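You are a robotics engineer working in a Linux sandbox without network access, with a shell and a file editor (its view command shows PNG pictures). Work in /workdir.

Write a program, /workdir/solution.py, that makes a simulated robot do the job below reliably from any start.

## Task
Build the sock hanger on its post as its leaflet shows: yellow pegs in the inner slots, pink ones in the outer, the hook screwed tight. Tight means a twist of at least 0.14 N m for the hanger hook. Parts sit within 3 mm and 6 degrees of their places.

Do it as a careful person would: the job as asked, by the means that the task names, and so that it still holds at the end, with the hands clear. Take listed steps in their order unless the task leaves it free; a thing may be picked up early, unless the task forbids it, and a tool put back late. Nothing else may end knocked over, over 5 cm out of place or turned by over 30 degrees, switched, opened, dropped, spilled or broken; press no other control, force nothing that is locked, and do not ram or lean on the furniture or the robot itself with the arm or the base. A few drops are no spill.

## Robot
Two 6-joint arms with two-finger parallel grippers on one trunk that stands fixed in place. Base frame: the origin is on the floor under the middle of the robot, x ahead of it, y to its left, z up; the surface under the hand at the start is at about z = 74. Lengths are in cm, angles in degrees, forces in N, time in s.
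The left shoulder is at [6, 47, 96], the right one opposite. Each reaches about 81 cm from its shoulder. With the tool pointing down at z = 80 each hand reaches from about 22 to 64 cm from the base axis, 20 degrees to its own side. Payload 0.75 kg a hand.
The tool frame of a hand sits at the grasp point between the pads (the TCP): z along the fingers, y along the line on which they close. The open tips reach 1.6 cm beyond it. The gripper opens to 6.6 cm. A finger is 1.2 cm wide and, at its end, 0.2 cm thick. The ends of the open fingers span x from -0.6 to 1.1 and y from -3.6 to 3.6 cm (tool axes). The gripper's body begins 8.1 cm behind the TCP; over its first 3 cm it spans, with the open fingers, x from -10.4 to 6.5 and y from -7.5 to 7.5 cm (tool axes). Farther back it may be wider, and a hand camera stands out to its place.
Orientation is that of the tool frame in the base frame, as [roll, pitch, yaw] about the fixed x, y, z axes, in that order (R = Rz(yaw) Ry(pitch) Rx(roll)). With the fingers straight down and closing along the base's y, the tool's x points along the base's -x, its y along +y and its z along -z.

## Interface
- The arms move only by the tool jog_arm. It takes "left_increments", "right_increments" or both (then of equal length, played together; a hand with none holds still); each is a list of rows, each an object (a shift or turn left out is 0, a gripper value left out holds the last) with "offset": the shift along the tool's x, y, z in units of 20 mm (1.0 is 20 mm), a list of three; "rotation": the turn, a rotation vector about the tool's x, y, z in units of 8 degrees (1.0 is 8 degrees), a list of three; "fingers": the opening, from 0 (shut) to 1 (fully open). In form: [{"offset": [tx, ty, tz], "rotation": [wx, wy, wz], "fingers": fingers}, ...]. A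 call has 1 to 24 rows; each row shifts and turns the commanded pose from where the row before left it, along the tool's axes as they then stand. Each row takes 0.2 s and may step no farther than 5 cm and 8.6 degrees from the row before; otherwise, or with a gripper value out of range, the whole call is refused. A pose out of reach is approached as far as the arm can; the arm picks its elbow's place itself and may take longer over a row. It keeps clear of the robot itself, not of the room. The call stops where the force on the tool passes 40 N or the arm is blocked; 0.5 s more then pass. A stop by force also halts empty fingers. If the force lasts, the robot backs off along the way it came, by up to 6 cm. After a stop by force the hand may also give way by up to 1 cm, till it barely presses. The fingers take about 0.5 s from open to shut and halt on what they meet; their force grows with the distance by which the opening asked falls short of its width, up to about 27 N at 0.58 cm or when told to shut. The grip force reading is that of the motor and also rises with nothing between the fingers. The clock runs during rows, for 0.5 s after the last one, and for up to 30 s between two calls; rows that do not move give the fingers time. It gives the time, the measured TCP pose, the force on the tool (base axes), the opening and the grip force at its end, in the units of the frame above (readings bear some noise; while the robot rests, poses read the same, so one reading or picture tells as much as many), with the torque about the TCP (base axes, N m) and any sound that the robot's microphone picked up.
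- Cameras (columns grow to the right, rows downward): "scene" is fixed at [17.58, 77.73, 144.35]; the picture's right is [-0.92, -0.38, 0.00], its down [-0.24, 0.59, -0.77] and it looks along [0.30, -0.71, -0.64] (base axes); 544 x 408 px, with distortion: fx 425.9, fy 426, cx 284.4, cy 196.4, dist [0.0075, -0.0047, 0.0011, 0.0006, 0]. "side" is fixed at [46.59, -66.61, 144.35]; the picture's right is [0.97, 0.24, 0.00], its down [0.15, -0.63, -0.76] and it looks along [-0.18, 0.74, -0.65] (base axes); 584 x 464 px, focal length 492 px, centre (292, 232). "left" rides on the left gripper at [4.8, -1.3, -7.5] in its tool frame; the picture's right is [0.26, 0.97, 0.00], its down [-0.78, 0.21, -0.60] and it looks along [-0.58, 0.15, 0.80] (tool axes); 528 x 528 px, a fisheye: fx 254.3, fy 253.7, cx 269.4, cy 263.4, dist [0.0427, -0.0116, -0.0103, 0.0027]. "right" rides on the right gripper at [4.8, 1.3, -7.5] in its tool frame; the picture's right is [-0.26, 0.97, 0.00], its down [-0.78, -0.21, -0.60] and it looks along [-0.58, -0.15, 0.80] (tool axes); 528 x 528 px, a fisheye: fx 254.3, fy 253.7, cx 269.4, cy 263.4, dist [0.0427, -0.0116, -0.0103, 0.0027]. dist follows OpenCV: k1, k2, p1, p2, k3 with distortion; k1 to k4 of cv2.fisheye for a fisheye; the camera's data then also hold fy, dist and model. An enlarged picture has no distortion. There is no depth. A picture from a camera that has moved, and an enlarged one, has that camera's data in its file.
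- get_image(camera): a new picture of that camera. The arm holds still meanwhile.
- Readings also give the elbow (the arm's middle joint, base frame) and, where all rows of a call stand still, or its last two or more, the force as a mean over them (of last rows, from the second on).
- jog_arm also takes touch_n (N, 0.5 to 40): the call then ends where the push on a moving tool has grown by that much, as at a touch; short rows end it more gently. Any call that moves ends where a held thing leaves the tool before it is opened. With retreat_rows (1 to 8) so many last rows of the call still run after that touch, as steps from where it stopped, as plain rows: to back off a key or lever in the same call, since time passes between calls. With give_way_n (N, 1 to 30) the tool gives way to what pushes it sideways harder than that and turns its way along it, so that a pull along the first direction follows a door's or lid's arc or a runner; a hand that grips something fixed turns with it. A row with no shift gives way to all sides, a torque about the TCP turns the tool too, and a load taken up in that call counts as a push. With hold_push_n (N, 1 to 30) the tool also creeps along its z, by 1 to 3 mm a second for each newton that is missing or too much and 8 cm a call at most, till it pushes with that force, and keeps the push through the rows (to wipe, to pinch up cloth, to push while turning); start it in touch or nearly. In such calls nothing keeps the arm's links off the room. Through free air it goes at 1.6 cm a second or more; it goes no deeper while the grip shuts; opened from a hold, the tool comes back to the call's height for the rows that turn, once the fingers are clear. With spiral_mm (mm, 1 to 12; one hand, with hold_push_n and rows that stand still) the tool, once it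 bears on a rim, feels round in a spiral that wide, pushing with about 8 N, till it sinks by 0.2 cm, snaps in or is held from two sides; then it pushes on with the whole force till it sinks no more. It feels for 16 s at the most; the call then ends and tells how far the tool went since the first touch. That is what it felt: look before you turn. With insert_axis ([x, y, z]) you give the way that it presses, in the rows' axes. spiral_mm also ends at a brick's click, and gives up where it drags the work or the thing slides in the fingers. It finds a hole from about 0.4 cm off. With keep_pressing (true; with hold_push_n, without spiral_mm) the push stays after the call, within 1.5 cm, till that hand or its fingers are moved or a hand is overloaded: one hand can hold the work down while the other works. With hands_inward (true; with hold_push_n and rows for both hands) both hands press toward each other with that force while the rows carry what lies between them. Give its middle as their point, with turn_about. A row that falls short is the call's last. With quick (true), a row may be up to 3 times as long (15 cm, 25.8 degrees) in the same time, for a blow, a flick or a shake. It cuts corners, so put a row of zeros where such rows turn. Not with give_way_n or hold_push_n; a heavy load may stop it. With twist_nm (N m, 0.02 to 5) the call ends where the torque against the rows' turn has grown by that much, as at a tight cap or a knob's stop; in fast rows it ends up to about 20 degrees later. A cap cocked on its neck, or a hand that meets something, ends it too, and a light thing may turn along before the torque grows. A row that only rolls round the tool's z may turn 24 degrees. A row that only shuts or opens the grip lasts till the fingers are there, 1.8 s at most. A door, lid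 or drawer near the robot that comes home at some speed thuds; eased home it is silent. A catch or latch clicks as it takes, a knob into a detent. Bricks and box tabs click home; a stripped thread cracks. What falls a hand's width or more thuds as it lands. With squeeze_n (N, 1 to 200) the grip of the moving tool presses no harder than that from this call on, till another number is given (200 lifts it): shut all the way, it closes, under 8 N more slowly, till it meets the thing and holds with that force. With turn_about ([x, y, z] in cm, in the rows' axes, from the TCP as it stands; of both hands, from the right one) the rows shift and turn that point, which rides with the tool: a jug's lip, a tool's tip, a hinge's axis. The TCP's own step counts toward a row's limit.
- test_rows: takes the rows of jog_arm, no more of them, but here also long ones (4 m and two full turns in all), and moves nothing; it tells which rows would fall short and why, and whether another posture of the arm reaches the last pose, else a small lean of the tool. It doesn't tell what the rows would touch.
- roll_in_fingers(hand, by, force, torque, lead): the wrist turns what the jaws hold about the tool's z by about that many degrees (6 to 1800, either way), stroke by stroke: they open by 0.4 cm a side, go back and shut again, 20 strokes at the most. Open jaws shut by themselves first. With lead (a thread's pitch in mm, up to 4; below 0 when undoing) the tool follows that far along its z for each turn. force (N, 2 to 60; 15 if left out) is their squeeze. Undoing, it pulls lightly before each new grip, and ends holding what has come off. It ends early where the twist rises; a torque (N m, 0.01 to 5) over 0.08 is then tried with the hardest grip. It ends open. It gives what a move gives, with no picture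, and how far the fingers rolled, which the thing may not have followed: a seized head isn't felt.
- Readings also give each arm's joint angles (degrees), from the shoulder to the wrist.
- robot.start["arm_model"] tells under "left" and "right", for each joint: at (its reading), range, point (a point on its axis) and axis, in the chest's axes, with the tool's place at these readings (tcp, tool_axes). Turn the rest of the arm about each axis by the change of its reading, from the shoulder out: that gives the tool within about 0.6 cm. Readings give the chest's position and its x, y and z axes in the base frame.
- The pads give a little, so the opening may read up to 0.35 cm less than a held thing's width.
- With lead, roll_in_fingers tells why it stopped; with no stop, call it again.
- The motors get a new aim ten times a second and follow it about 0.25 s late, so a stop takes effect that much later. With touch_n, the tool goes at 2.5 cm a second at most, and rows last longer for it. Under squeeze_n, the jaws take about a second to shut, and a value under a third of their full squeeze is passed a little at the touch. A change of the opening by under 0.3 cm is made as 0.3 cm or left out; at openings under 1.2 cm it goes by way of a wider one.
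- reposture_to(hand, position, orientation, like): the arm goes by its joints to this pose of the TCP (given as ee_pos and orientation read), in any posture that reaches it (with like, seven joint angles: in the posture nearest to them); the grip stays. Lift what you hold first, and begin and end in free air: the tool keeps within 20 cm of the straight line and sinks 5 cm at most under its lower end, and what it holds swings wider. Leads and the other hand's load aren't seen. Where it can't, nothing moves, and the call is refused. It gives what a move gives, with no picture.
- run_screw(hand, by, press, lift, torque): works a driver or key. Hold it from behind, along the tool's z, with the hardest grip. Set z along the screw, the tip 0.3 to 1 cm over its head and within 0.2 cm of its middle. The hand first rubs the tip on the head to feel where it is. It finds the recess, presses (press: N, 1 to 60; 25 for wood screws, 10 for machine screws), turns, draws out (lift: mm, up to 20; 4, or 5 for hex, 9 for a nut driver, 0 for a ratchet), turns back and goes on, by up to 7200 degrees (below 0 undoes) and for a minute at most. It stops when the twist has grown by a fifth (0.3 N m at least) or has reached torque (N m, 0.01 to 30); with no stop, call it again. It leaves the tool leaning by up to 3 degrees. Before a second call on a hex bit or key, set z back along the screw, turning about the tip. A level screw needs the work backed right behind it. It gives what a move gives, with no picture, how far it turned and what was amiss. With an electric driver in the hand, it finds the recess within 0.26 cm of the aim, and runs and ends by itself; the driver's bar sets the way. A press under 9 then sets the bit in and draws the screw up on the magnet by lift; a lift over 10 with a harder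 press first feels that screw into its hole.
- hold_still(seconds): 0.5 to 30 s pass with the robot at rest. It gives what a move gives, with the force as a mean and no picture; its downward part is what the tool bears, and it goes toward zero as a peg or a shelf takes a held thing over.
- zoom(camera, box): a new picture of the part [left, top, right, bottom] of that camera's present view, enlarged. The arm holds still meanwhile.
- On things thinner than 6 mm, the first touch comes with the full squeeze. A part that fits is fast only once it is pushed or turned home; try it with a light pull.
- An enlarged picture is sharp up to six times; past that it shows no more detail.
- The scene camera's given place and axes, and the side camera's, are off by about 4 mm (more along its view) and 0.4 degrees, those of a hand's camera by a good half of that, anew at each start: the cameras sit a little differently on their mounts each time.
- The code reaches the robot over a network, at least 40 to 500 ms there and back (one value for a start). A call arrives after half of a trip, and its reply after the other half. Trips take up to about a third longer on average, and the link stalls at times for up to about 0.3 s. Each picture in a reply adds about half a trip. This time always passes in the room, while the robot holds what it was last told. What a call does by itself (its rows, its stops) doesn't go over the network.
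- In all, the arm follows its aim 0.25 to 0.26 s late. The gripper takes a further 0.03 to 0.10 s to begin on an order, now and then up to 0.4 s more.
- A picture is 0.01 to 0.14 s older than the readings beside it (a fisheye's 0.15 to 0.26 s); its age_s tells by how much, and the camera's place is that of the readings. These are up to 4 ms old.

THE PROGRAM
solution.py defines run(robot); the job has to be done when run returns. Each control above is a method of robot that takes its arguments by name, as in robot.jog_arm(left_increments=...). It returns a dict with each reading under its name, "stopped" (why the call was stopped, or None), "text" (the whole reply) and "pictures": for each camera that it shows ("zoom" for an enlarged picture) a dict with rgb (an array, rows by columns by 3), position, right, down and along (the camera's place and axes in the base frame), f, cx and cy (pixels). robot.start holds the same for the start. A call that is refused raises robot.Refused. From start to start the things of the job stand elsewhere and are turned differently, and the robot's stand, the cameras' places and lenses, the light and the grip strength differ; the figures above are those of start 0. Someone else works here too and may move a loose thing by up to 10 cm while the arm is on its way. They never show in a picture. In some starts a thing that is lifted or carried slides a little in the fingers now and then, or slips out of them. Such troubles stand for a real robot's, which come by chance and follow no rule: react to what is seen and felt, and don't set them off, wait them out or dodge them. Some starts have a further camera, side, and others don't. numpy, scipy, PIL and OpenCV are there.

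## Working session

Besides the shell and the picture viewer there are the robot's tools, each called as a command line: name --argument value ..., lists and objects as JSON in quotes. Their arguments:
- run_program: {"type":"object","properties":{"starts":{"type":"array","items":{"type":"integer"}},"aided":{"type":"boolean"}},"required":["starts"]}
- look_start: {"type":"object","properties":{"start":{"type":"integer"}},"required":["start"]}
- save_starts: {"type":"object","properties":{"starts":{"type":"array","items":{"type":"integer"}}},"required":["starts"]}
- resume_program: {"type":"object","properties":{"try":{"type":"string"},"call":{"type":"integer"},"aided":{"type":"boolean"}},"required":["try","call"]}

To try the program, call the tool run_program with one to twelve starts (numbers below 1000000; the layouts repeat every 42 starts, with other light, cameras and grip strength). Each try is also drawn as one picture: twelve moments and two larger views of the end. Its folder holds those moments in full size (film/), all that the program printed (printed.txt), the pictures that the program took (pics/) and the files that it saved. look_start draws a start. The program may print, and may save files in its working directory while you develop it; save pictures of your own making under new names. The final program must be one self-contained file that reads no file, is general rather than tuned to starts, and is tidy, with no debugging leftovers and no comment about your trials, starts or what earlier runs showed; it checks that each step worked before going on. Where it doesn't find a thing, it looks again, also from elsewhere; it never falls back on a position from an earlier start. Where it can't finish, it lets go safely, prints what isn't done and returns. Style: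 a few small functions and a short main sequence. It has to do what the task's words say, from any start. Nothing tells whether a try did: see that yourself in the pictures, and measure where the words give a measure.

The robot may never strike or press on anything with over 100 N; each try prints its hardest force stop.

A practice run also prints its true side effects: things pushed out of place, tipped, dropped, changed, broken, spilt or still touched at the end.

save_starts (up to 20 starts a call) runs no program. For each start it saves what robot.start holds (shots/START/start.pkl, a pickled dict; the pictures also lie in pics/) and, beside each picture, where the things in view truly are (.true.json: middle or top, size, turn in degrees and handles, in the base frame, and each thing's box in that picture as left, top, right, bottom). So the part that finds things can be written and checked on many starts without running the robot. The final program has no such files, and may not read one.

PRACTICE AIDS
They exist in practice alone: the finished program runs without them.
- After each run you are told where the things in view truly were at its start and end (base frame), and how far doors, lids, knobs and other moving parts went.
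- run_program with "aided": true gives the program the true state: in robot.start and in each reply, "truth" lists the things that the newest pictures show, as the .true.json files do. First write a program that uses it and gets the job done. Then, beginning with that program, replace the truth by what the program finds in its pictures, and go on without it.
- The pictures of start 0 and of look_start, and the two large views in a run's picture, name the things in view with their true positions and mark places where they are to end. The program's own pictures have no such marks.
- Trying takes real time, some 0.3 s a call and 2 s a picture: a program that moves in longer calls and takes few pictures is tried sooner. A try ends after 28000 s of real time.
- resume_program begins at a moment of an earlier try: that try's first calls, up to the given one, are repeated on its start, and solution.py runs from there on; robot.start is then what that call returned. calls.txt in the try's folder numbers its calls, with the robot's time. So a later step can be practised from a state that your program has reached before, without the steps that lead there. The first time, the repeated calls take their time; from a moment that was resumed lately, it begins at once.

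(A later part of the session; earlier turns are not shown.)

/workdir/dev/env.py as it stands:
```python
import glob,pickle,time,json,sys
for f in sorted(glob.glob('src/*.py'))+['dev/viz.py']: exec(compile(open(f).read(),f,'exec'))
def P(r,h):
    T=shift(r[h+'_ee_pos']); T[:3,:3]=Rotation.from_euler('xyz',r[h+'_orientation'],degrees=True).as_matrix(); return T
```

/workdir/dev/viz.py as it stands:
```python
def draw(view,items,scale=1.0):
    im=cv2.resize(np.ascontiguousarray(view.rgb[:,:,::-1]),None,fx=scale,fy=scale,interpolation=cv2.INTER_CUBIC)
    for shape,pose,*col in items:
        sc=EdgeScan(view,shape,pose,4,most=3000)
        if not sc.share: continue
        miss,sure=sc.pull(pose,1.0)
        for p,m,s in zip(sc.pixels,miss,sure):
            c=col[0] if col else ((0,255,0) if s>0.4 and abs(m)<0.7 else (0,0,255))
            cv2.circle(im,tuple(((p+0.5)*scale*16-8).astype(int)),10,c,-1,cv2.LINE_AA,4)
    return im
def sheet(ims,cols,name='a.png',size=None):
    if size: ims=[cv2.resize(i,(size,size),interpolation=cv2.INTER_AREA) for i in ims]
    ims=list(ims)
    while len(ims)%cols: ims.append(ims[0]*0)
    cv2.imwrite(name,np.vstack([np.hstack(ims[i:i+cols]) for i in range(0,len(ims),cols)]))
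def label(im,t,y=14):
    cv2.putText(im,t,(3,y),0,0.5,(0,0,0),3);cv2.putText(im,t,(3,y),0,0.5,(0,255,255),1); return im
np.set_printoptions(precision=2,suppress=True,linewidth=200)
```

```bash
cd /workdir && ls runs/050_start338 && awk '{ if ($0 ~ /t ?=? ?(3[89][0-9]|4[0-2][0-9])\./) print }' runs/050_start338/calls.txt | cut -c1-160 | head -60; head -5 runs/050_start338/calls.txt | cut -c1-200; cat dev/hooks.py 2>/dev/null | head -150; cat build.py
```

```text
calls.txt
film
film.png
pics
printed.txt
solution.py
1 2.3 s jog_arm
2 5.4 s jog_arm
3 8.4 s jog_arm
4 8.6 s get_image
5 8.8 s zoom
import pickle,time,traceback
np.set_printoptions(precision=2,suppress=True,linewidth=250)
LOG=open('log.txt','w'); DUMP=[]; TRUTH=[None]; NOW=[0.0]
def say(*a): print('%6.1f'%NOW[0],*a,file=LOG,flush=True)
def pp(T): return '%s %s'%(T[:3,3],rotvec(T).round(1))
_jog=Hand.jog
def jog(self,rows,**o):
    r=_jog(self,rows,**o); NOW[0]=self.reply['t']; T=self.pose_at(self.target)
    say(self.name[0],len(rows),o or '','q',self.joints.round(),'p',self.pose[:3,3],'err',self.pose[:3,3]-T[:3,3],'lag',self.aim-self.reading,'F',self.reply[self.name+'_ft_force'],self.reply[self.name+'_moment'],'w',self.opening,r or '')
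    if o or r: say('   TEXT',[l for l in self.reply['text'].split('\n') if not any(k in l for k in('_ee_pos','_orientation','_ft_force','_moment','_grip_','_joint angles','_elbow','chest ')) and not l.startswith('t:')])
    return r
Hand.jog=jog
class Tap:
    def __init__(s,robot): s.__dict__.update(r=robot,n=0,pics=0,start=robot.start,Refused=robot.Refused); TRUTH[0]=robot.start.get('truth')
    def __getattr__(s,k):
        f=getattr(s.r,k)
        def g(**a):
            r=f(**a); s.n+=1
            if r.get('pictures'): s.pics+=1; TRUTH[0]=r.get('truth'); s.last=list(r['pictures'].values())[0]
            return r
        return g
_look=Hand.look
def look(self,points=None):
    v=_look(self,points); v.id=len(DUMP); v.hand=self.name
    DUMP.append(dict(hand=self.name,pic={k:x for k,x in self.robot.last.items() if k!='rgb'},jpg=cv2.imencode('.png',v.rgb)[1],pose=v.pose,gains=self.gains,mount=self.mount,opening=self.opening,truth=TRUTH[0],call=self.robot.n,t=NOW[0],fits=[]))
    say('LOOK',v.id,self.name,'call',self.robot.n); return v
Hand.look=look
def dump(): pickle.dump(DUMP,open('views.pkl','wb'))
def truth(name): return [t for t in TRUTH[0] or [] if name in t['name']]
def sname(s): return {HUB:'HUB',**{v:'HEAD' for v in HEADS.values()},ARM:'ARM',HOOK:'HOOK',PEGS['yellow']:"PEGS['yellow']",PEGS['pink']:"PEGS['pink']"}.get(s)
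LASTFIT=[]
_fit=fit
def fit(view,shape,pose,*a,**k):
    f=_fit(view,shape,pose,*a,**k); LASTFIT.append(f); return f
_locate=locate
def locate(scene,hand,view,part,*a,**k):
    LASTFIT.clear(); r=_locate(scene,hand,view,part,*a,**k); f=max(LASTFIT,key=lambda f:f.match) if r is None else min(LASTFIT,key=lambda f:sum(gap(view.pose@f.pose,r)))
    DUMP[view.id]['fits'].append((sname(part.shape),f.pose,f.match,f.share,inv(view.pose)@part.pose)); T=view.pose@f.pose; m=part.shape.middle
    say('  locate',sname(part.shape),'n',len(LASTFIT),'m %.2f s %.2f'%(f.match,f.share),'mid',apply(T,m),'moved',apply(T,m)-apply(part.pose,m),rotvec(T@inv(part.pose)).round(1),'' if r is not None else 'REJECTED'); return r
SHAPES={'HUB':HUB,'ARM':ARM,'HOOK':HOOK,"PEGS['yellow']":PEGS['yellow'],"PEGS['pink']":PEGS['pink']}
import io
class _P(pickle.Pickler):
    def persistent_id(s,o):
        if isinstance(o,Shape): return 'S'+sname(o)
        if isinstance(o,Tap): return 'robot'
        if isinstance(o,View): return 'view'
        if isinstance(o,Scene): return None
def _state(o): return o.__dict__
def checkpoint(scene,tag='',**extra):
    r=scene.hands[0].robot; allp=[scene.hub]+scene.parts
    def enc(v):
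        if isinstance(v,Part): return ('#part',allp.index(v))
        if isinstance(v,Shape): return ('#shape',sname(v))
        if isinstance(v,Hand): return ('#hand',scene.hands.index(v))
        if isinstance(v,Grasp): return ('#grasp',dict(v.__dict__))
        if isinstance(v,(list,tuple)): return ('#seq',type(v)==list,[enc(x) for x in v])
        if isinstance(v,dict): return ('#dict',[(enc(k),enc(x)) for k,x in v.items()])
        return v
    E=lambda o,skip=():{k:enc(v) for k,v in o.__dict__.items() if k not in skip}
    st=dict(parts=[E(p) for p in allp],hands=[E(h,('robot','lens','reply')) for h in scene.hands],lens=[{k:x for k,x in h.lens.__dict__.items() if k not in('rgb','image','masks','screens')} for h in scene.hands],scene=E(scene,('hands','hub','parts')),extra={k:enc(v) for k,v in extra.items()},n=r.n)
    pickle.dump(st,open('state_%d.pkl'%r.n,'wb')); say('CHECKPOINT',r.n,tag)
def restore(robot,st):
    scene=Scene.__new__(Scene); robot.n=st['n']; allp=[Part.__new__(Part) for _ in st['parts']]; scene.hands=[Hand.__new__(Hand) for _ in range(2)]
    def dec(v):
        if isinstance(v,tuple) and v and isinstance(v[0],str):
            if v[0]=='#part': return allp[v[1]]
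            if v[0]=='#shape': return SHAPES[v[1]]
            if v[0]=='#hand': return scene.hands[v[1]]
            if v[0]=='#grasp': g=Grasp.__new__(Grasp); g.__dict__.update(v[1]); return g
            if v[0]=='#seq': return (list if v[1] else tuple)(dec(x) for x in v[2])
            if v[0]=='#dict': return {dec(k):dec(x) for k,x in v[1]}
        return v
    for o,d in zip(allp+scene.hands+[scene],st['parts']+st['hands']+[st['scene']]): o.__dict__.update({k:dec(v) for k,v in d.items()})
    scene.hub,scene.parts=allp[0],allp[1:]; scene.hub.seated,scene.hub.play=True,1.5
    for h in scene.hands: h.__dict__.setdefault('grasp',None); h.__dict__.setdefault('gains',1.0); h.sense=-np.sign(h.shoulder[1])
    scene.__dict__.setdefault('hints',[])
    for h,l in zip(scene.hands,st['lens']):
        h.robot=robot; h.lens=View.__new__(View); h.lens.__dict__.update(l,rgb=np.zeros((528,528,3),np.uint8)); h.update(robot.start)
    return scene,{k:dec(v) for k,v in st['extra'].items()}
STATE=None; LASTPART=[None]
_flook=Fitting.look
def flook(self,*a):
    r=_flook(self,*a); rel=inv(self.goal)@self.hand.held.pose
    say('FIT past',r[0],'h %.2f'%r[1],'rot',rotvec(rel).round(1),'F',self.hand.reply[self.hand.name+'_ft_force'],'goal',self.goal[:3,3]-r[2]*Z,rotvec(inv(self.target.pose@self.seat)@self.goal).round(1)); return r
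Fitting.look=flook
def traced(name,show=lambda r:r,owner=None):
    g=getattr(owner,name) if owner else globals()[name]
    def f(*a,**k):
        t0=time.process_time()
        try: r=g(*a,**k)
        except Trouble as t: say('STEP',name,'TROUBLE',t); raise
        say('STEP',name,show(r),'cpu %.1f'%(time.process_time()-t0)); return r
    setattr(owner,name,f) if owner else globals().__setitem__(name,f)
def gname(h,g):
    p=apply(g.pose,TIP); return '%s tip%s z%s x%s w%.1f'%(h.name[0],p.round(1),g.pose[:3,2].round(1),g.pose[:3,0].round(1),g.width)
def showplan(r):
    part,chain,f=r; LASTPART[0]=part; return '%s %s | %s | cost %.1f seat %s entry %s'%(sname(part.shape),apply(part.pose,part.shape.middle).round(1),' > '.join(gname(*h) for h in chain),f.cost,apply(f.goal,part.shape.middle).round(1),f.toward)
traced('choose',showplan)
for n in ('pick_up','hand_over','insert','recover','stroke','screw','survey','put_down'): traced(n)
for n in ('enter','push','inspect','straighten'): traced(n,owner=Fitting)
_see=Fitting.see_target
def see_target(self,*a):
    r=_see(self,*a)
    if self.target.shape is ARM:
        c=apply(self.target.pose,ARM.middle); t=min(truth('hanger arm'),key=lambda t:norm(c-t['centre']),default=None); h=truth('hub')
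        say('YAW',r,'%.1f'%rotvec(inv(self.target.pose@self.seat)@self.goal)[2],'true',t and (t['yaw']+90)%90-45,'hub',h and h[0]['yaw']+45)
    return r
Fitting.see_target=see_target
_identify=identify
def identify(scene,view,shape,spot):
    LASTFIT.clear(); t0=time.process_time(); r=_identify(scene,view,shape,spot); d=DUMP[-1]; fs=sorted(LASTFIT,key=lambda f:-f.match)
    f=fs[0] if r is None else min(fs,key=lambda f:sum(gap(d['pose']@f.pose,r)))
    d['fits'].append((sname(shape),f.pose,f.match,f.share,None)); d['spot']=spot; d['board']=scene.board; d['known']=[(sname(p.shape),p.pose) for p in scene.parts]; d['ok']=r is not None
    T=d['pose']@f.pose; c=apply(T,shape.middle); ts=truth({ARM:'hanger arm',HOOK:'hook'}.get(shape,shape.colour+' peg')); t=min(ts,key=lambda t:norm(c-t['centre']),default=None)
    say('IDENT',len(DUMP)-1,sname(shape),'m %.2f s %.2f'%(f.match,f.share),c,'tilt %.0f'%angle(T[:3,2],Z),'OK' if r is not None else 'NONE','true',t and (c-t['centre'],t['tilt']),'cpu %.1f'%(time.process_time()-t0)); return r
def true_all():
    return {t['name']+str(t['centre']):t for d in DUMP for t in d['truth'] or []}

_ud=half_turns
def half_turns(view,pose):
    r=_ud(view,pose)
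    if rotvec(r).any(): say('STEP FLIPPED view',getattr(view,'id',None),rotvec(r).round())
    return r
def report(scene): return ''.join(str(len(seated(scene,s))) for s in NEEDED)
import glob,sys,base64
args=sys.argv[1:]; state=[a for a in args if a.endswith('.pkl')]; args=[a for a in args if a not in state]
src='\n\n'.join(open(f).read() for f in sorted(glob.glob('src/*.py')))
extra=''.join('\n\n'+open('dev/'+f+'.py').read() for f in args)
if state: extra+='\nimport base64\nSTATE=pickle.loads(base64.b64decode(%r))\n'%base64.b64encode(open(state[0],'rb').read())
open('solution.py','w').write(src+extra); compile(src+extra,'solution.py','exec')
```

```bash
cd /workdir && awk '$2>235 && $2<430' runs/050_start338/calls.txt | tr '\n' ';' | sed 's/ s / /g'; echo; cat dev/x18.py
```

```text
97 237.8 jog_arm;98 239.1 jog_arm;99 240.3 jog_arm;100 241.6 jog_arm;101 241.7 zoom;102 245.1 jog_arm;103 246.1 jog_arm;104 248.2 jog_arm;105 248.3 zoom;106 253.3 jog_arm;107 257.2 jog_arm;108 257.3 zoom;109 260.3 jog_arm;110 263.3 jog_arm;111 263.5 zoom;112 267.4 jog_arm;113 268.7 jog_arm;114 268.8 zoom;115 272.4 hold_still;116 272.5 zoom;117 275.6 jog_arm;118 278.6 jog_arm;119 284.1 jog_arm;120 284.3 zoom;121 292.1 jog_arm;122 296.0 jog_arm;123 296.1 zoom;124 298.4 jog_arm;125 301.8 jog_arm;126 302.0 zoom;127 305.9 hold_still;128 306.0 zoom;129 310.6 jog_arm;130 316.1 jog_arm;131 319.9 jog_arm;132 320.1 zoom;133 327.7 jog_arm;134 327.9 zoom;135 330.7 jog_arm;136 334.4 jog_arm;137 335.9 jog_arm;138 336.0 zoom;139 339.1 jog_arm;140 339.2 zoom;141 342.1 jog_arm;142 343.3 jog_arm;143 344.5 jog_arm;144 345.6 jog_arm;145 346.4 jog_arm;146 347.5 jog_arm;147 349.5 jog_arm;148 353.2 jog_arm;149 353.3 zoom;150 358.2 jog_arm;151 358.4 zoom;152 360.0 jog_arm;153 365.5 jog_arm;154 365.6 zoom;155 367.6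 hold_still;156 367.8 zoom;157 374.1 jog_arm;158 379.4 jog_arm;159 379.6 zoom;160 386.1 jog_arm;161 386.3 zoom;162 387.9 jog_arm;163 393.4 jog_arm;164 393.5 zoom;165 395.4 hold_still;166 400.7 jog_arm;167 405.2 jog_arm;168 405.3 zoom;169 410.3 jog_arm;170 412.8 jog_arm;171 413.6 jog_arm;172 415.0 jog_arm;173 417.3 jog_arm;174 418.3 jog_arm;175 421.6 jog_arm;176 421.7 get_image;177 423.1 zoom;178 424.1 zoom;179 426.2 jog_arm;180 427.7 jog_arm;181 427.8 get_image;182 429.2 zoom;
_run=run; SC=[None]
_install=install
def install(scene,shape):
    _install(scene,shape); part=LASTPART[0]
    if part: say('STEP truth',[(t['name'][:10],t['centre'],t['tilt']) for t in TRUTH[0] or [] if norm(t['centre']-apply(part.pose,shape.middle))<3.5])
    checkpoint(scene,NAMES[shape])
_gr=get_ready
def get_ready(scene): SC[0]=scene; _gr(scene)
_ready=find_parts
def find_parts(scene):
    _ready(scene); say('STEP missing',[sname(s) for s in missing(scene)]); checkpoint(scene,'survey')
_stand=stand_hook
def stand_hook(scene): _stand(scene); checkpoint(scene,'stood')
def run(robot):
    robot=Tap(robot); t0=time.time()
    try:
        if STATE:
            scene,_=restore(robot,STATE); SC[0]=scene
            if not any(p.seated for p in scene.parts): persist(scene,stand_hook)
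            for shape,count in NEEDED.items():
                for _ in range(count-len(seated(scene,shape))): persist(scene,install,shape)
            withdraw(scene)
        else: _run(robot)
    except Exception as e: say(traceback.format_exc()); print('EXC',repr(e)[:80],end=' ')
    finally: print(report(SC[0]),'cpu %.0f real %.0f'%(time.process_time(),time.time()-t0)); dump()
```

```bash
cd /workdir && cat > solution.py <<'EOF'
import numpy as np, cv2
def run(robot):
    s = robot.start
    print({k: s[k] for k in s if k.startswith('right_') and 'joint' not in k and 'elbow' not in k})
    for cam in ('scene', 'right'):
        r = robot.get_image(camera=cam)
        print(cam, [(t['name'], t['centre'], t.get('tilt'), t.get('yaw')) for t in r['truth'] if 'arm' in t['name']])
EOF
```

```text
(no output)
```

resume_program --try "050_start338" --call 171 --aided true

```text
start 338: the program ran to its end; ended at 414 s after 2 calls; force stops 0; side effects: hanger arm1 is still touched; picture: runs/051_start338/film.png
truly, at the start (base frame, cm): hanger arm middle [70.6, 27.5, 75.5], turned 82.0 degrees; hanger arm middle [63.1, -0.3, 75.5], turned -94.0 degrees; hanger arm middle [46.2, 25.3, 76.8], turned -90.0 degrees; hanger arm middle [33.6, 30.4, 75.1], turned -112.0 degrees; yellow peg middle [57.7, -25.0, 79.0], turned -90.0 degrees; yellow peg middle [57.7, -35.0, 79.0], turned -90.0 degrees; yellow peg middle [49.7, -40.0, 79.0], turned -90.0 degrees; yellow peg middle [49.7, -30.0, 79.0], turned -90.0 degrees; pink peg middle [57.7, -30.0, 79.0], turned -90.0 degrees; pink peg middle [57.7, -40.0, 79.0], turned -90.0 degrees; pink peg middle [49.7, -25.0, 79.0], turned -90.0 degrees; pink peg middle [49.7, -35.0, 79.0], turned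 -90.0 degrees; hanger hook middle [36.6, -30.0, 77.2], turned 157.0 degrees; hanger hub middle [50.2, -4.0, 83.4], turned -45.0 degrees; sock hanger board middle [50.7, -4.0, 77.8], turned -90.0 degrees
truly, at the end (base frame, cm): hanger arm middle [70.6, 27.5, 75.5], turned 82.0 degrees; hanger arm middle [38.8, -39.6, 81.9], turned 101.0 degrees; hanger arm middle [46.2, 25.4, 76.8], turned -90.0 degrees; hanger arm middle [33.6, 30.4, 75.1], turned -112.0 degrees; yellow peg middle [57.7, -25.0, 79.0], turned -90.0 degrees; yellow peg middle [57.7, -35.0, 79.0], turned -90.0 degrees; yellow peg middle [49.7, -40.0, 79.0], turned -90.0 degrees; yellow peg middle [49.7, -30.0, 79.0], turned -90.0 degrees; pink peg middle [57.7, -30.0, 79.0], turned -90.0 degrees; pink peg middle [57.7, -40.0, 79.0], turned -90.0 degrees; pink peg middle [49.7, -25.0, 79.0], turned -90.0 degrees; pink peg middle [49.7, -35.0, 79.0], turned -90.0 degrees; hanger hook middle [39.8, -31.3, 80.0], turned -100.0 degrees; hanger hub middle [50.2, -4.0, 83.4], turned -45.0 degrees; sock hanger board middle [50.7, -4.0, 77.8], turned -90.0 degrees
{'right_ee_pos': [39.65, -38.99, 86.36], 'right_orientation': [-178.7, 0.7, -77.9], 'right_ft_force': [-1.4, -0.4, -1.9], 'right_moment': [0.03, -0.09, 0.02], 'right_grip_width': 0.93, 'right_grip_force': 32.8}
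scene [('hanger arm', [70.6, 27.5, 75.5], 180, 82.0), ('hanger arm', [38.8, -39.6, 81.9], 90, 100.0), ('hanger arm', [46.2, 25.4, 76.8], 0, -90.0), ('hanger arm', [33.6, 30.4, 75.1], 13, -112.0)]
right [('hanger arm', [70.6, 27.5, 75.5], 180, 82.0), ('hanger arm', [38.8, -39.6, 81.9], 90, 101.0), ('hanger arm', [46.2, 25.4, 76.8], 0, -90.0), ('hanger arm', [33.6, 30.4, 75.1], 13, -112.0)]
```

View /workdir/runs/051_start338/film.png

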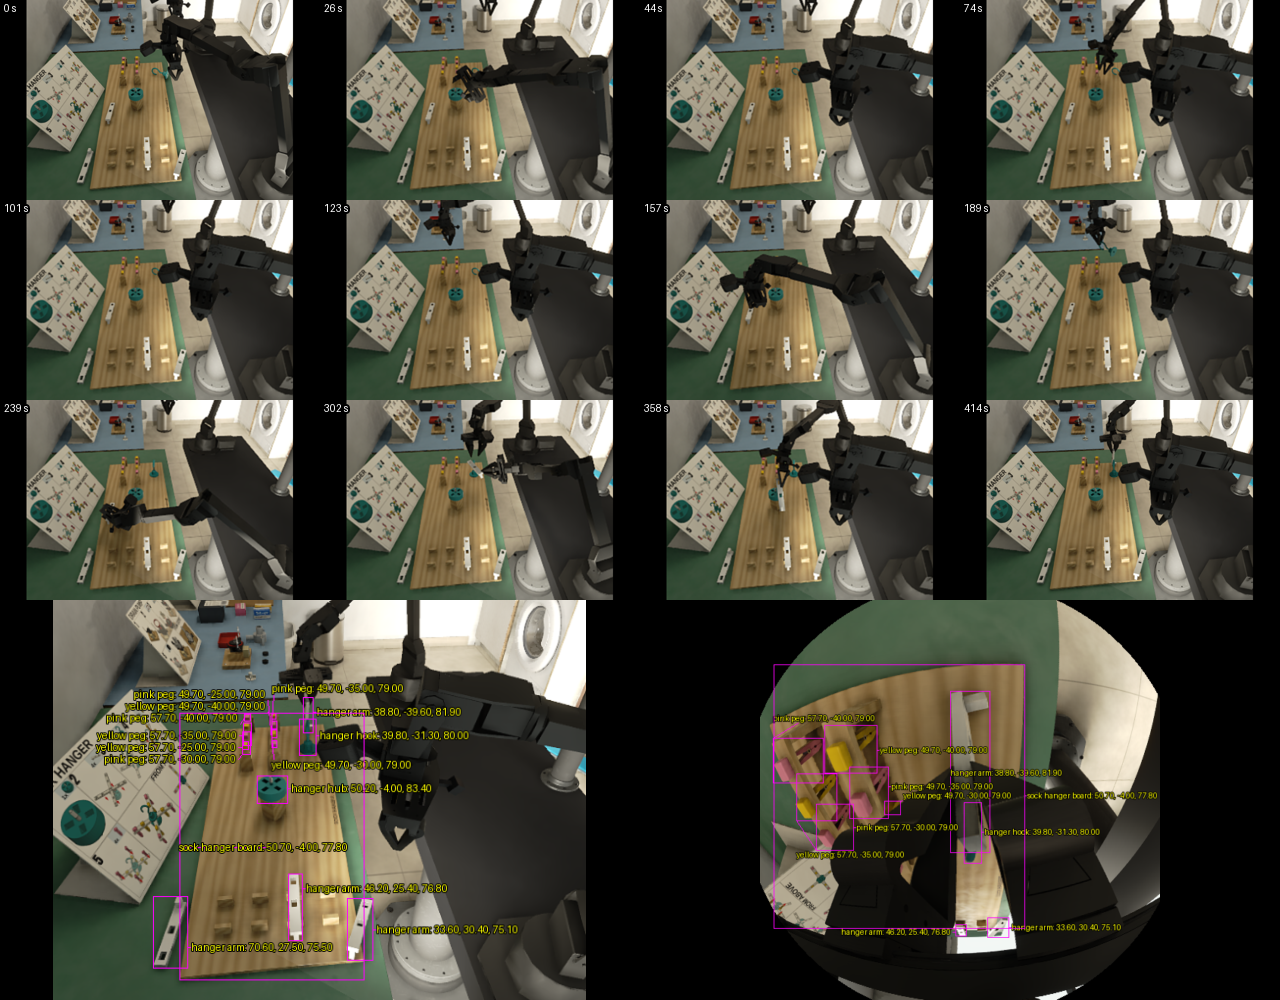

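```bash
cd /workdir && python build.py hooks x18 && cat dev/st.py | head -30 && cat dev/seg.sh && cat dev/show.py
```

```text
# compact story of runs
import re,sys,glob
for r in sys.argv[1:]:
  for f in sorted(glob.glob(r+'/log.txt'),key=lambda f:int(re.search(r'start(\d+)',f)[1])):
    out=[]; last=None
    for l in open(f):
        m=re.match(r'\s*([\d.]+) STEP (\w+) (.*)',l)
        if not m:
            if re.match(r'\w*(Error|Refused)',l): out.append('!!'+l.strip()[:80])
            continue
        t,k,rest=m.groups(); t=int(float(t))
        if 'TROUBLE' in rest:
            msg='[%d %s:%s]'%(t,k,rest[8:].replace('the ','')[:34])
            if rest==last and k=='choose': continue
            out.append(msg); last=rest
        elif k=='choose': cur=rest.split()[0].replace("PEGS['",'')[0].upper(); last=None
        elif k=='pick_up': out.append(' '+cur)
        elif k=='hand_over': out.append('>')
        elif k=='enter': out.append('+' if 'True' in rest else '-')
        elif k=='inspect': v=rest.split()[0]; out.append('(None)' if v=='None' else '(%.1f)'%float(v) if abs(float(v))>0.35 else '')
        elif k=='stroke': out.append('T' if 'True' in rest else 's')
        elif k=='put_down': out.append('v')
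        elif k=='FLIPPED': out.append('F')
        elif k=='missing': out.append(rest.strip('[]'))
    print(f.split('/')[1],''.join(out),'t=%d'%t)
#!/bin/bash
# usage: seg.sh RUN t0 t1 [exclude] [width]
awk -v a=$2 -v b=$3 '$1+0>=a && $1+0<=b' $1/log.txt | grep -vE "${4:-XXXX}" | sed -e 's/ \+/ /g' -e 's/\[ /[/g' -e 's/ \]/]/g' -e 's/ lag \[[^]]*\]//' | cut -c1-${5:-170}
exec(open('dev/env.py').read())
def load(d):
    v=View({**d['pic'],'rgb':cv2.imdecode(d['jpg'],1)},d.get('gains',1.0)); v.pose=d['pose']; return v
if __name__=='__main__':
    D=pickle.load(open(sys.argv[1]+'/views.pkl','rb')); ids=eval(sys.argv[2]) if len(sys.argv)>2 else range(len(D))
    ims=[]
    for i in ids:
        v=load(D[i]); im=draw(v,[(eval(s),p) for s,p,*_ in D[i]['fits']]); label(im,'%d %s t%.0f '%(i,D[i]['hand'],D[i]['t'])+' '.join('%.2f/%.2f'%f[2:4] for f in D[i]['fits'])); ims.append(im)
    cols=int(sys.argv[3]) if len(sys.argv)>3 else 6
    sheet(ims,cols,size=min(528,1920//cols))
```

```bash
cd /workdir && tail -3 solution.py | cut -c1-120 && ls runs | tail -2
```

```text
        else: _run(robot)
    except Exception as e: say(traceback.format_exc()); print('EXC',repr(e)[:80],end=' ')
    finally: print(report(SC[0]),'cpu %.0f real %.0f'%(time.process_time(),time.time()-t0)); dump()
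050_start340
051_start338
```

run_program --starts '[338]' --aided true

```text
start 338: the program ran to its end; ended at 1379 s after 866 calls; force stops 0; side effects: none; picture: runs/052_start338/film.png
truly, at the start (base frame, cm): hanger arm middle [70.6, 27.5, 75.5], turned 82.0 degrees; hanger arm middle [63.1, -0.3, 75.5], turned -94.0 degrees; hanger arm middle [46.2, 25.3, 76.8], turned -90.0 degrees; hanger arm middle [33.6, 30.4, 75.1], turned -112.0 degrees; yellow peg middle [57.7, -25.0, 79.0], turned -90.0 degrees; yellow peg middle [57.7, -35.0, 79.0], turned -90.0 degrees; yellow peg middle [49.7, -40.0, 79.0], turned -90.0 degrees; yellow peg middle [49.7, -30.0, 79.0], turned -90.0 degrees; pink peg middle [57.7, -30.0, 79.0], turned -90.0 degrees; pink peg middle [57.7, -40.0, 79.0], turned -90.0 degrees; pink peg middle [49.7, -25.0, 79.0], turned -90.0 degrees; pink peg middle [49.7, -35.0, 79.0], turned -90.0 degrees; hanger hook middle [36.6, -30.0, 77.2], turned 157.0 degrees; hanger hub middle [50.2, -4.0, 83.4], turned -45.0 degrees; sock hanger board middle [50.7, -4.0, 77.8], turned -90.0 degrees
truly, at the end (base frame, cm): hanger arm middle [44.3, -9.8, 84.0], turned -135.0 degrees; hanger arm middle [55.8, -9.9, 84.0], turned -46.0 degrees; hanger arm middle [44.3, 1.7, 84.0], turned 135.0 degrees; hanger arm middle [55.9, 1.7, 84.0], turned 45.0 degrees; yellow peg middle [44.6, -9.5, 83.2], turned 43.0 degrees; yellow peg middle [55.6, -9.6, 83.2], turned -44.0 degrees; yellow peg middle [55.6, 1.4, 83.2], turned -135.0 degrees; yellow peg middle [44.6, 1.5, 83.2], turned -43.0 degrees; pink peg middle [59.4, -13.6, 83.2], turned -46.0 degrees; pink peg middle [40.7, -13.4, 83.2], turned -136.0 degrees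; pink peg middle [59.4, 5.2, 83.2], turned 45.0 degrees; pink peg middle [40.7, 5.3, 83.2], turned -44.0 degrees; hanger hook middle [50.1, -4.0, 90.6], turned -19.0 degrees
4144 cpu 235 real 1850
```

```bash
cd /workdir && python dev/st.py 'runs/052*' && grep -E "STEP (choose|hand_over|pick_up|put_down)" runs/052_start338/log.txt | sed -e 's/ \+/ /g' -e 's/\[ /[/g' | cut -c1-330 | head -30
```

```text
052_start338  Hv A>>+ A+ A>+ A>+ H+ssssssT Y+ Y+ Y+(-0.4) Y>>>+ P+ P+ P+ P>+ t=1370
 141.7 STEP choose HOOK [36.4 -30.1 77.5] | r tip[0.4 0. 9.6] z[1. 0. -0.3] x[0.3 0. 1. ] w0.8 | cost 0.0 seat [39.4 -28.2 79.8] entry [0. 1. 0.] cpu 2.4
 167.6 STEP pick_up None cpu 0.9
 167.6 STEP choose HOOK [41.4 -30.2 83.2] | r tip[0.5 0. 9.6] z[1. 0. -0.3] x[0.3 0. 1. ] w0.8 | cost 0.0 seat [39.4 -28.2 79.8] entry [-1. -0. -0.] cpu 1.4
 184.9 STEP put_down None cpu 0.1
 190.7 STEP choose ARM [63.5 -0.5 75.4] | l tip[2.4 0.2 0.3] z[0.7 0.5 -0.5] x[-0.7 0.5 -0.5] w2.3 > r tip[10.1 0. 0.5] z[-1. 0. 0.] x[0. 1. 0.] w1.0 > l tip[2.5 0. 0.6] z[0.7 0. -0.7] x[-0.7 0. -0.7] w2.2 | cost 0.1 seat [56.1 -9.9 83.9] entry [1. 1. 0.] cpu 6.2
 226.8 STEP pick_up None cpu 2.2
 226.8 STEP choose ARM [63.2 -0.5 78.7] | l tip[2.5 0.1 0.3] z[0.7 0.4 -0.6] x[-0.7 0.4 -0.6] w2.3 > r tip[10.1 0. 0.9] z[-0.7 0. 0.7] x[-0.7 0. -0.7] w2.2 > l tip[2.5 0. 0.6] z[0.7 0. -0.7] x[-0.7 0. -0.7] w2.2 | cost 0.2 seat [56.1 -9.9 83.9] entry [1. 1. 0.] cpu 1.5
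 263.5 STEP hand_over None cpu 4.7
 263.5 STEP choose ARM [39.3 -3.8 92.3] | r tip[10.1 -0. 0.8] z[-0.7 -0. 0.7] x[-0.7 -0. -0.7] w2.2 > l tip[2.5 0. 0.6] z[0.7 0. -0.7] x[-0.7 0. -0.7] w2.2 | cost 0.2 seat [56.1 -9.9 83.9] entry [1. 1. 0.] cpu 0.2
 290.6 STEP hand_over None cpu 3.7
 290.6 STEP choose ARM [47.7 -4.3 98.3] | l tip[2.4 -0. 0.4] z[0.7 0. -0.7] x[-0.7 0. -0.7] w2.2 | cost 0.1 seat [56.1 -9.9 83.9] entry [1. 1. 0.] cpu 0.2
 319.4 STEP choose ARM [46.6 24.9 76.9] | l tip[2.6 0. 0.4] z[-0.5 0. -0.9] x[0.9 0. -0.5] w2.2 | cost 2.7 seat [44.8 1.3 84. ] entry [1. -1. 0.] cpu 1.8
 341.6 STEP pick_up None cpu 2.7
 341.6 STEP choose ARM [46.3 25.1 80.9] | l tip[2.6 -0. 0.7] z[-0.5 0. -0.9] x[0.9 -0. -0.5] w2.2 | cost 2.5 seat [44.8 1.3 84. ] entry [1. 1. 0.] cpu 0.1
 372.1 STEP choose ARM [33.8 30.1 75.2] | l tip[10.5 0. 0.4] z[-0.5 0. -0.9] x[-0.9 0. 0.5] w2.2 > r tip[2.6 0. 0.4] z[0.5 0. -0.9] x[-0.9 0. -0.5] w2.2 | cost 0.0 seat [56.1 1.5 84. ] entry [-1. -1. 0.] cpu 1.1
 394.4 STEP pick_up None cpu 2.4
 394.4 STEP choose ARM [41.6 30.1 81.1] | l tip[10.6 0. 0.4] z[-0.5 0. -0.9] x[-0.9 0. 0.5] w2.2 > r tip[2.6 0. 0.4] z[0.5 0. -0.9] x[-0.9 0. -0.5] w2.2 | cost 0.1 seat [56.1 1.5 84. ] entry [-1. 1. 0.] cpu 0.1
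 426.5 STEP hand_over None cpu 3.5
 426.5 STEP choose ARM [47.4 6. 93. ] | r tip[2.6 0. 0.6] z[0.5 -0. -0.9] x[-0.9 0. -0.5] w2.2 | cost 0.1 seat [56.1 1.5 84. ] entry [-1. 1. 0.] cpu 0.1
 450.0 STEP choose ARM [71.1 27.5 75.5] | l tip[2.1 0.3 -0.9] z[0. 0.7 0.7] x[0. -0.7 0.7] w1.6 > r tip[2.6 0. 0.3] z[-0.3 0. -1. ] x[1. 0. -0.3] w2.2 | cost 2.5 seat [44.6 -9.7 83.9] entry [1. 1. 0.] cpu 0.2
 471.8 STEP pick_up None cpu 2.1
 471.8 STEP choose ARM [70.4 27.5 78.8] | l tip[2.1 0.4 -0.9] z[0. 0.7 0.7] x[-0. -0.7 0.7] w1.6 > r tip[2.6 0. 0.3] z[-0.3 0. -1. ] x[1. 0. -0.3] w2.2 | cost 2.6 seat [44.6 -9.7 83.9] entry [1. -1. 0.] cpu 0.1
 514.0 STEP hand_over None cpu 4.4
 514.0 STEP choose ARM [39.6 6.4 92.7] | r tip[2.5 0. 0.3] z[-0.3 0. -1. ] x[1. 0. -0.3] w2.2 | cost 2.6 seat [44.6 -9.7 83.9] entry [1. 1. 0.] cpu 0.0
 541.9 STEP choose HOOK [39.5 -31.2 79.9] | r tip[-0.3 0. 9.1] z[-0.5 0. -0.9] x[0.9 0. -0.5] w0.8 | cost 0.0 seat [50.3 -4.2 90.5] entry [-1. -0. -0.] cpu 1.5
 560.2 STEP pick_up None cpu 1.1
 560.2 STEP choose HOOK [39.7 -31.2 83.9] | r tip[-0.2 -0. 8.9] z[-0.5 -0. -0.9] x[0.9 -0. -0.5] w0.8 | cost 0.0 seat [50.3 -4.2 90.5] entry [0. 1. 0.] cpu 1.3
 781.3 STEP choose PEGS['yellow'] [57.9 -35.2 78.9] | r tip[0. -0. 0.5] z[0. -0.4 -0.9] x[0. 0.9 -0.4] w2.2 | cost 0.2 seat [55.8 -9.7 83.1] entry [0. 1. 0.] cpu 5.3
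 801.6 STEP pick_up None cpu 0.7
 801.6 STEP choose PEGS['yellow'] [57.8 -35.3 86.2] | r tip[0. 0. 0.6] z[0. -0.4 -0.9] x[0. 0.9 -0.4] w2.2 | cost 0.1 seat [55.8 -9.7 83.1] entry [0. 1. 0.] cpu 1.5
```

```bash
cd /workdir && python dev/st.py 'runs/048*' 'runs/049*'; ls runs/050_start338/pics | head -70 | tr '\n' ' '; cat dev/env.py
```

```text
048_start210  A+ A+ A>>+ A+ H+(0.4)ssssssT Y+ Y+ Y+ Y>+ P+ P+ P+ P>+ t=1444
048_start219  Hv A+ A+ A+ A+ H[704 insert:place for hook isn't to be seen]+(0.5)ssssssT Y+ Y+ Y+ Y>+ P-+ P+ P+ P>+ t=1834
048_start306  H>>v A+ A>+ A>+ A>>+ H+(0.4)ssssssT Y+ Y+ Y+ Y>>>+ P+ P+ P+ P>+ t=1721
048_start308  H>v A+ A+ A>>+ A+ H+(0.4)ssssssT Y+ Y+ Y+ Y>+ P+ P+ P+ P>+ t=1405
048_start309  Hv A+ A>--+ A+ A>+ H+(0.4)sssssssT Y+(-0.4) Y+(-0.9) Y+ Y>+ P+ P+ P+(-0.5) P>[1432 hand_over:left hand was stopped: stopped in ] P>>+ t=1601
048_start310  H>v A+ A+ A>+ A>>>+ H+(0.4)ssssssT Y+ Y+ Y+ Y>+ P+ P+ P+ P>+ t=1551
048_start311  Hv A>>+ A+ A>-+ A+ H+(0.4)sssssssT Y+ Y+ Y+ Y>>>+ P+ P+ P+ P>+ t=1514
048_start312  H>v A+ A+F[433 pick_up:arm lies otherwise than was though] A>+ A>>+ H+(0.4)ssssssT Y+ Y+ Y+ Y>+ P+ P+ P+ P>+ t=1563
048_start313  Hv A+ A+ A>+[445 pick_up:there is no room to take arm this ] A>+ H+(0.5)sssssssT Y+ Y+ Y+ Y>+ P+ P+ P+ P>+ t=1365
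048_start314  Hv A+ A+ A>>>>>+ A>+ H+ssssssT Y+ Y+(-0.4) Y+ Y>+ P+ P+ P+(-0.4) P>+ t=1596
048_start315  Hv A+ A+ A>+F[531 pick_up:arm lies otherwise than was though] A>+ H+ssssssT Y+ Y+ Y+ Y>+ P+ P+ P+ P>+ t=1465
048_start316  Hv A+ A>+ A>>-+ A+ H[673 insert:place for hook isn't to be seen][687 insert:place for hook isn't to be seen]>+(0.4)sssssssT Y+ Y+ Y+ Y>+ P+ P+ P+ P>+ t=1530
049_start317  Hv A+ A+ A+[457 pick_up:arm lies otherwise than was though][479 pick_up:there is no room to take arm this ] A---[588 insert:arm doesn't go in]+ H+(0.4)sssssssT Y+ Y+ Y+ Y>+ P+ P+ P+ P>+ t=1497
049_start318  Hv A+ A+ A+ A>-+ H+(0.4)ssssssT Y+ Y+ Y+ Y>+ P+ P+ P+ P>+ t=1321
049_start319  Hv A+ A>>--+ A>+ AF[623 hand_over:arm lies otherwise than was though]F[648 hand_over:arm lies otherwise than was though]>+ H+(0.5)ssssssT Y+ Y+ Y+ Y>+ P+ P+ P+ P>+ t=1515
049_start320  Hv A>>+ A+ A>+ A>+ H+(0.5)sssssssT Y+ Y+ Y+ Y>v[1248 choose:no yellow peg can be brought to it][1265 pick_up:yellow peg isn't where it was] Y+ P+ P+ P+ P>+ t=1661
049_start321  Hv A+ A+ A+ A+ H+(0.4)ssssssT Y+ Y+ Y+ Y>+ P+ P+ P+ P>+ t=1264
049_start322  Hv A>+ A+ A>+ A>+ H+(0.4)ssssssT Y+ Y+ Y+ Y>+ P+ P+ P+ P+ t=1431
049_start323  Hv A+ A+ A>+ A+ H+ssssssT Y+ Y+[1002 pick_up:fingers missed yellow peg] Y+ Y>+ P+ P+ P+ P>+ t=1503
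049_start324 [206 pick_up:hook lies otherwise than was thoug] H>v[303 pick_up:left hand was stopped: stopped in ] A+ A>>+ A>+ A>+ H+ssssssT Y+ Y+ Y+ Y>+ P+ P+ P+ P>+ t=1400
049_start325  Hv A+ A+ A>+[535 pick_up:arm isn't where it was] A>---[696 insert:arm doesn't go in]+ H+ssssssT Y+ Y+ Y+ Y>+ P+ P+ P+ P>+ t=1610
049_start326  Hv A+ A+ A+ A>>+ H[721 insert:place for hook isn't to be seen][741 insert:place for hook isn't to be seen]>+(0.5)sssssssT Y+ Y+ Y+ Y>+ P+ P+ P+ P>+ t=1766
049_start327 F Hv A+ A>+ A+ A>+ H+(0.4)ssssssT Y+ Y+ Y+ Y>+ P+ P+ P+ P>+ t=1358
049_start328  H>>v A[358 insert:right hand was stopped: stopped in] A>+ A+ A>+ A>+ H-+(0.4)ssssssT Y+ Y+ Y+ Y>>>+ P+ P+ P+ P+ t=1691
000_left.json 000_left.png 000_right.json 000_right.png 000_scene.json 000_scene.png 000_side.json 000_side.png 005_left.json 005_left.png 006_zoom.json 006_zoom.png 009_zoom.json 009_zoom.png 011_zoom.json 011_zoom.png 014_zoom.json 014_zoom.png 017_zoom.json 017_zoom.png 020_zoom.json 020_zoom.png 023_zoom.json 023_zoom.png 027_zoom.json 027_zoom.png 031_zoom.json 031_zoom.png 034_zoom.json 034_zoom.png 036_zoom.json 036_zoom.png 039_zoom.json 039_zoom.png 042_zoom.json 042_zoom.png 047_left.json 047_left.png 048_zoom.json 048_zoom.png 049_zoom.json 049_zoom.png 051_zoom.json 051_zoom.png 052_zoom.json 052_zoom.png 058_right.json 058_right.png 059_zoom.json 059_zoom.png 060_zoom.json 060_zoom.png 062_zoom.json 062_zoom.png 063_zoom.json 063_zoom.png 064_zoom.json 064_zoom.png 066_zoom.json 066_zoom.png 067_zoom.json 067_zoom.png 068_zoom.json 068_zoom.png 070_zoom.json 070_zoom.png 075_left.json 075_left.png 079_left.json 079_left.png import glob,pickle,time,json,sys
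for f in sorted(glob.glob('src/*.py'))+['dev/viz.py']: exec(compile(open(f).read(),f,'exec'))
def P(r,h):
    T=shift(r[h+'_ee_pos']); T[:3,:3]=Rotation.from_euler('xyz',r[h+'_orientation'],degrees=True).as_matrix(); return T
```

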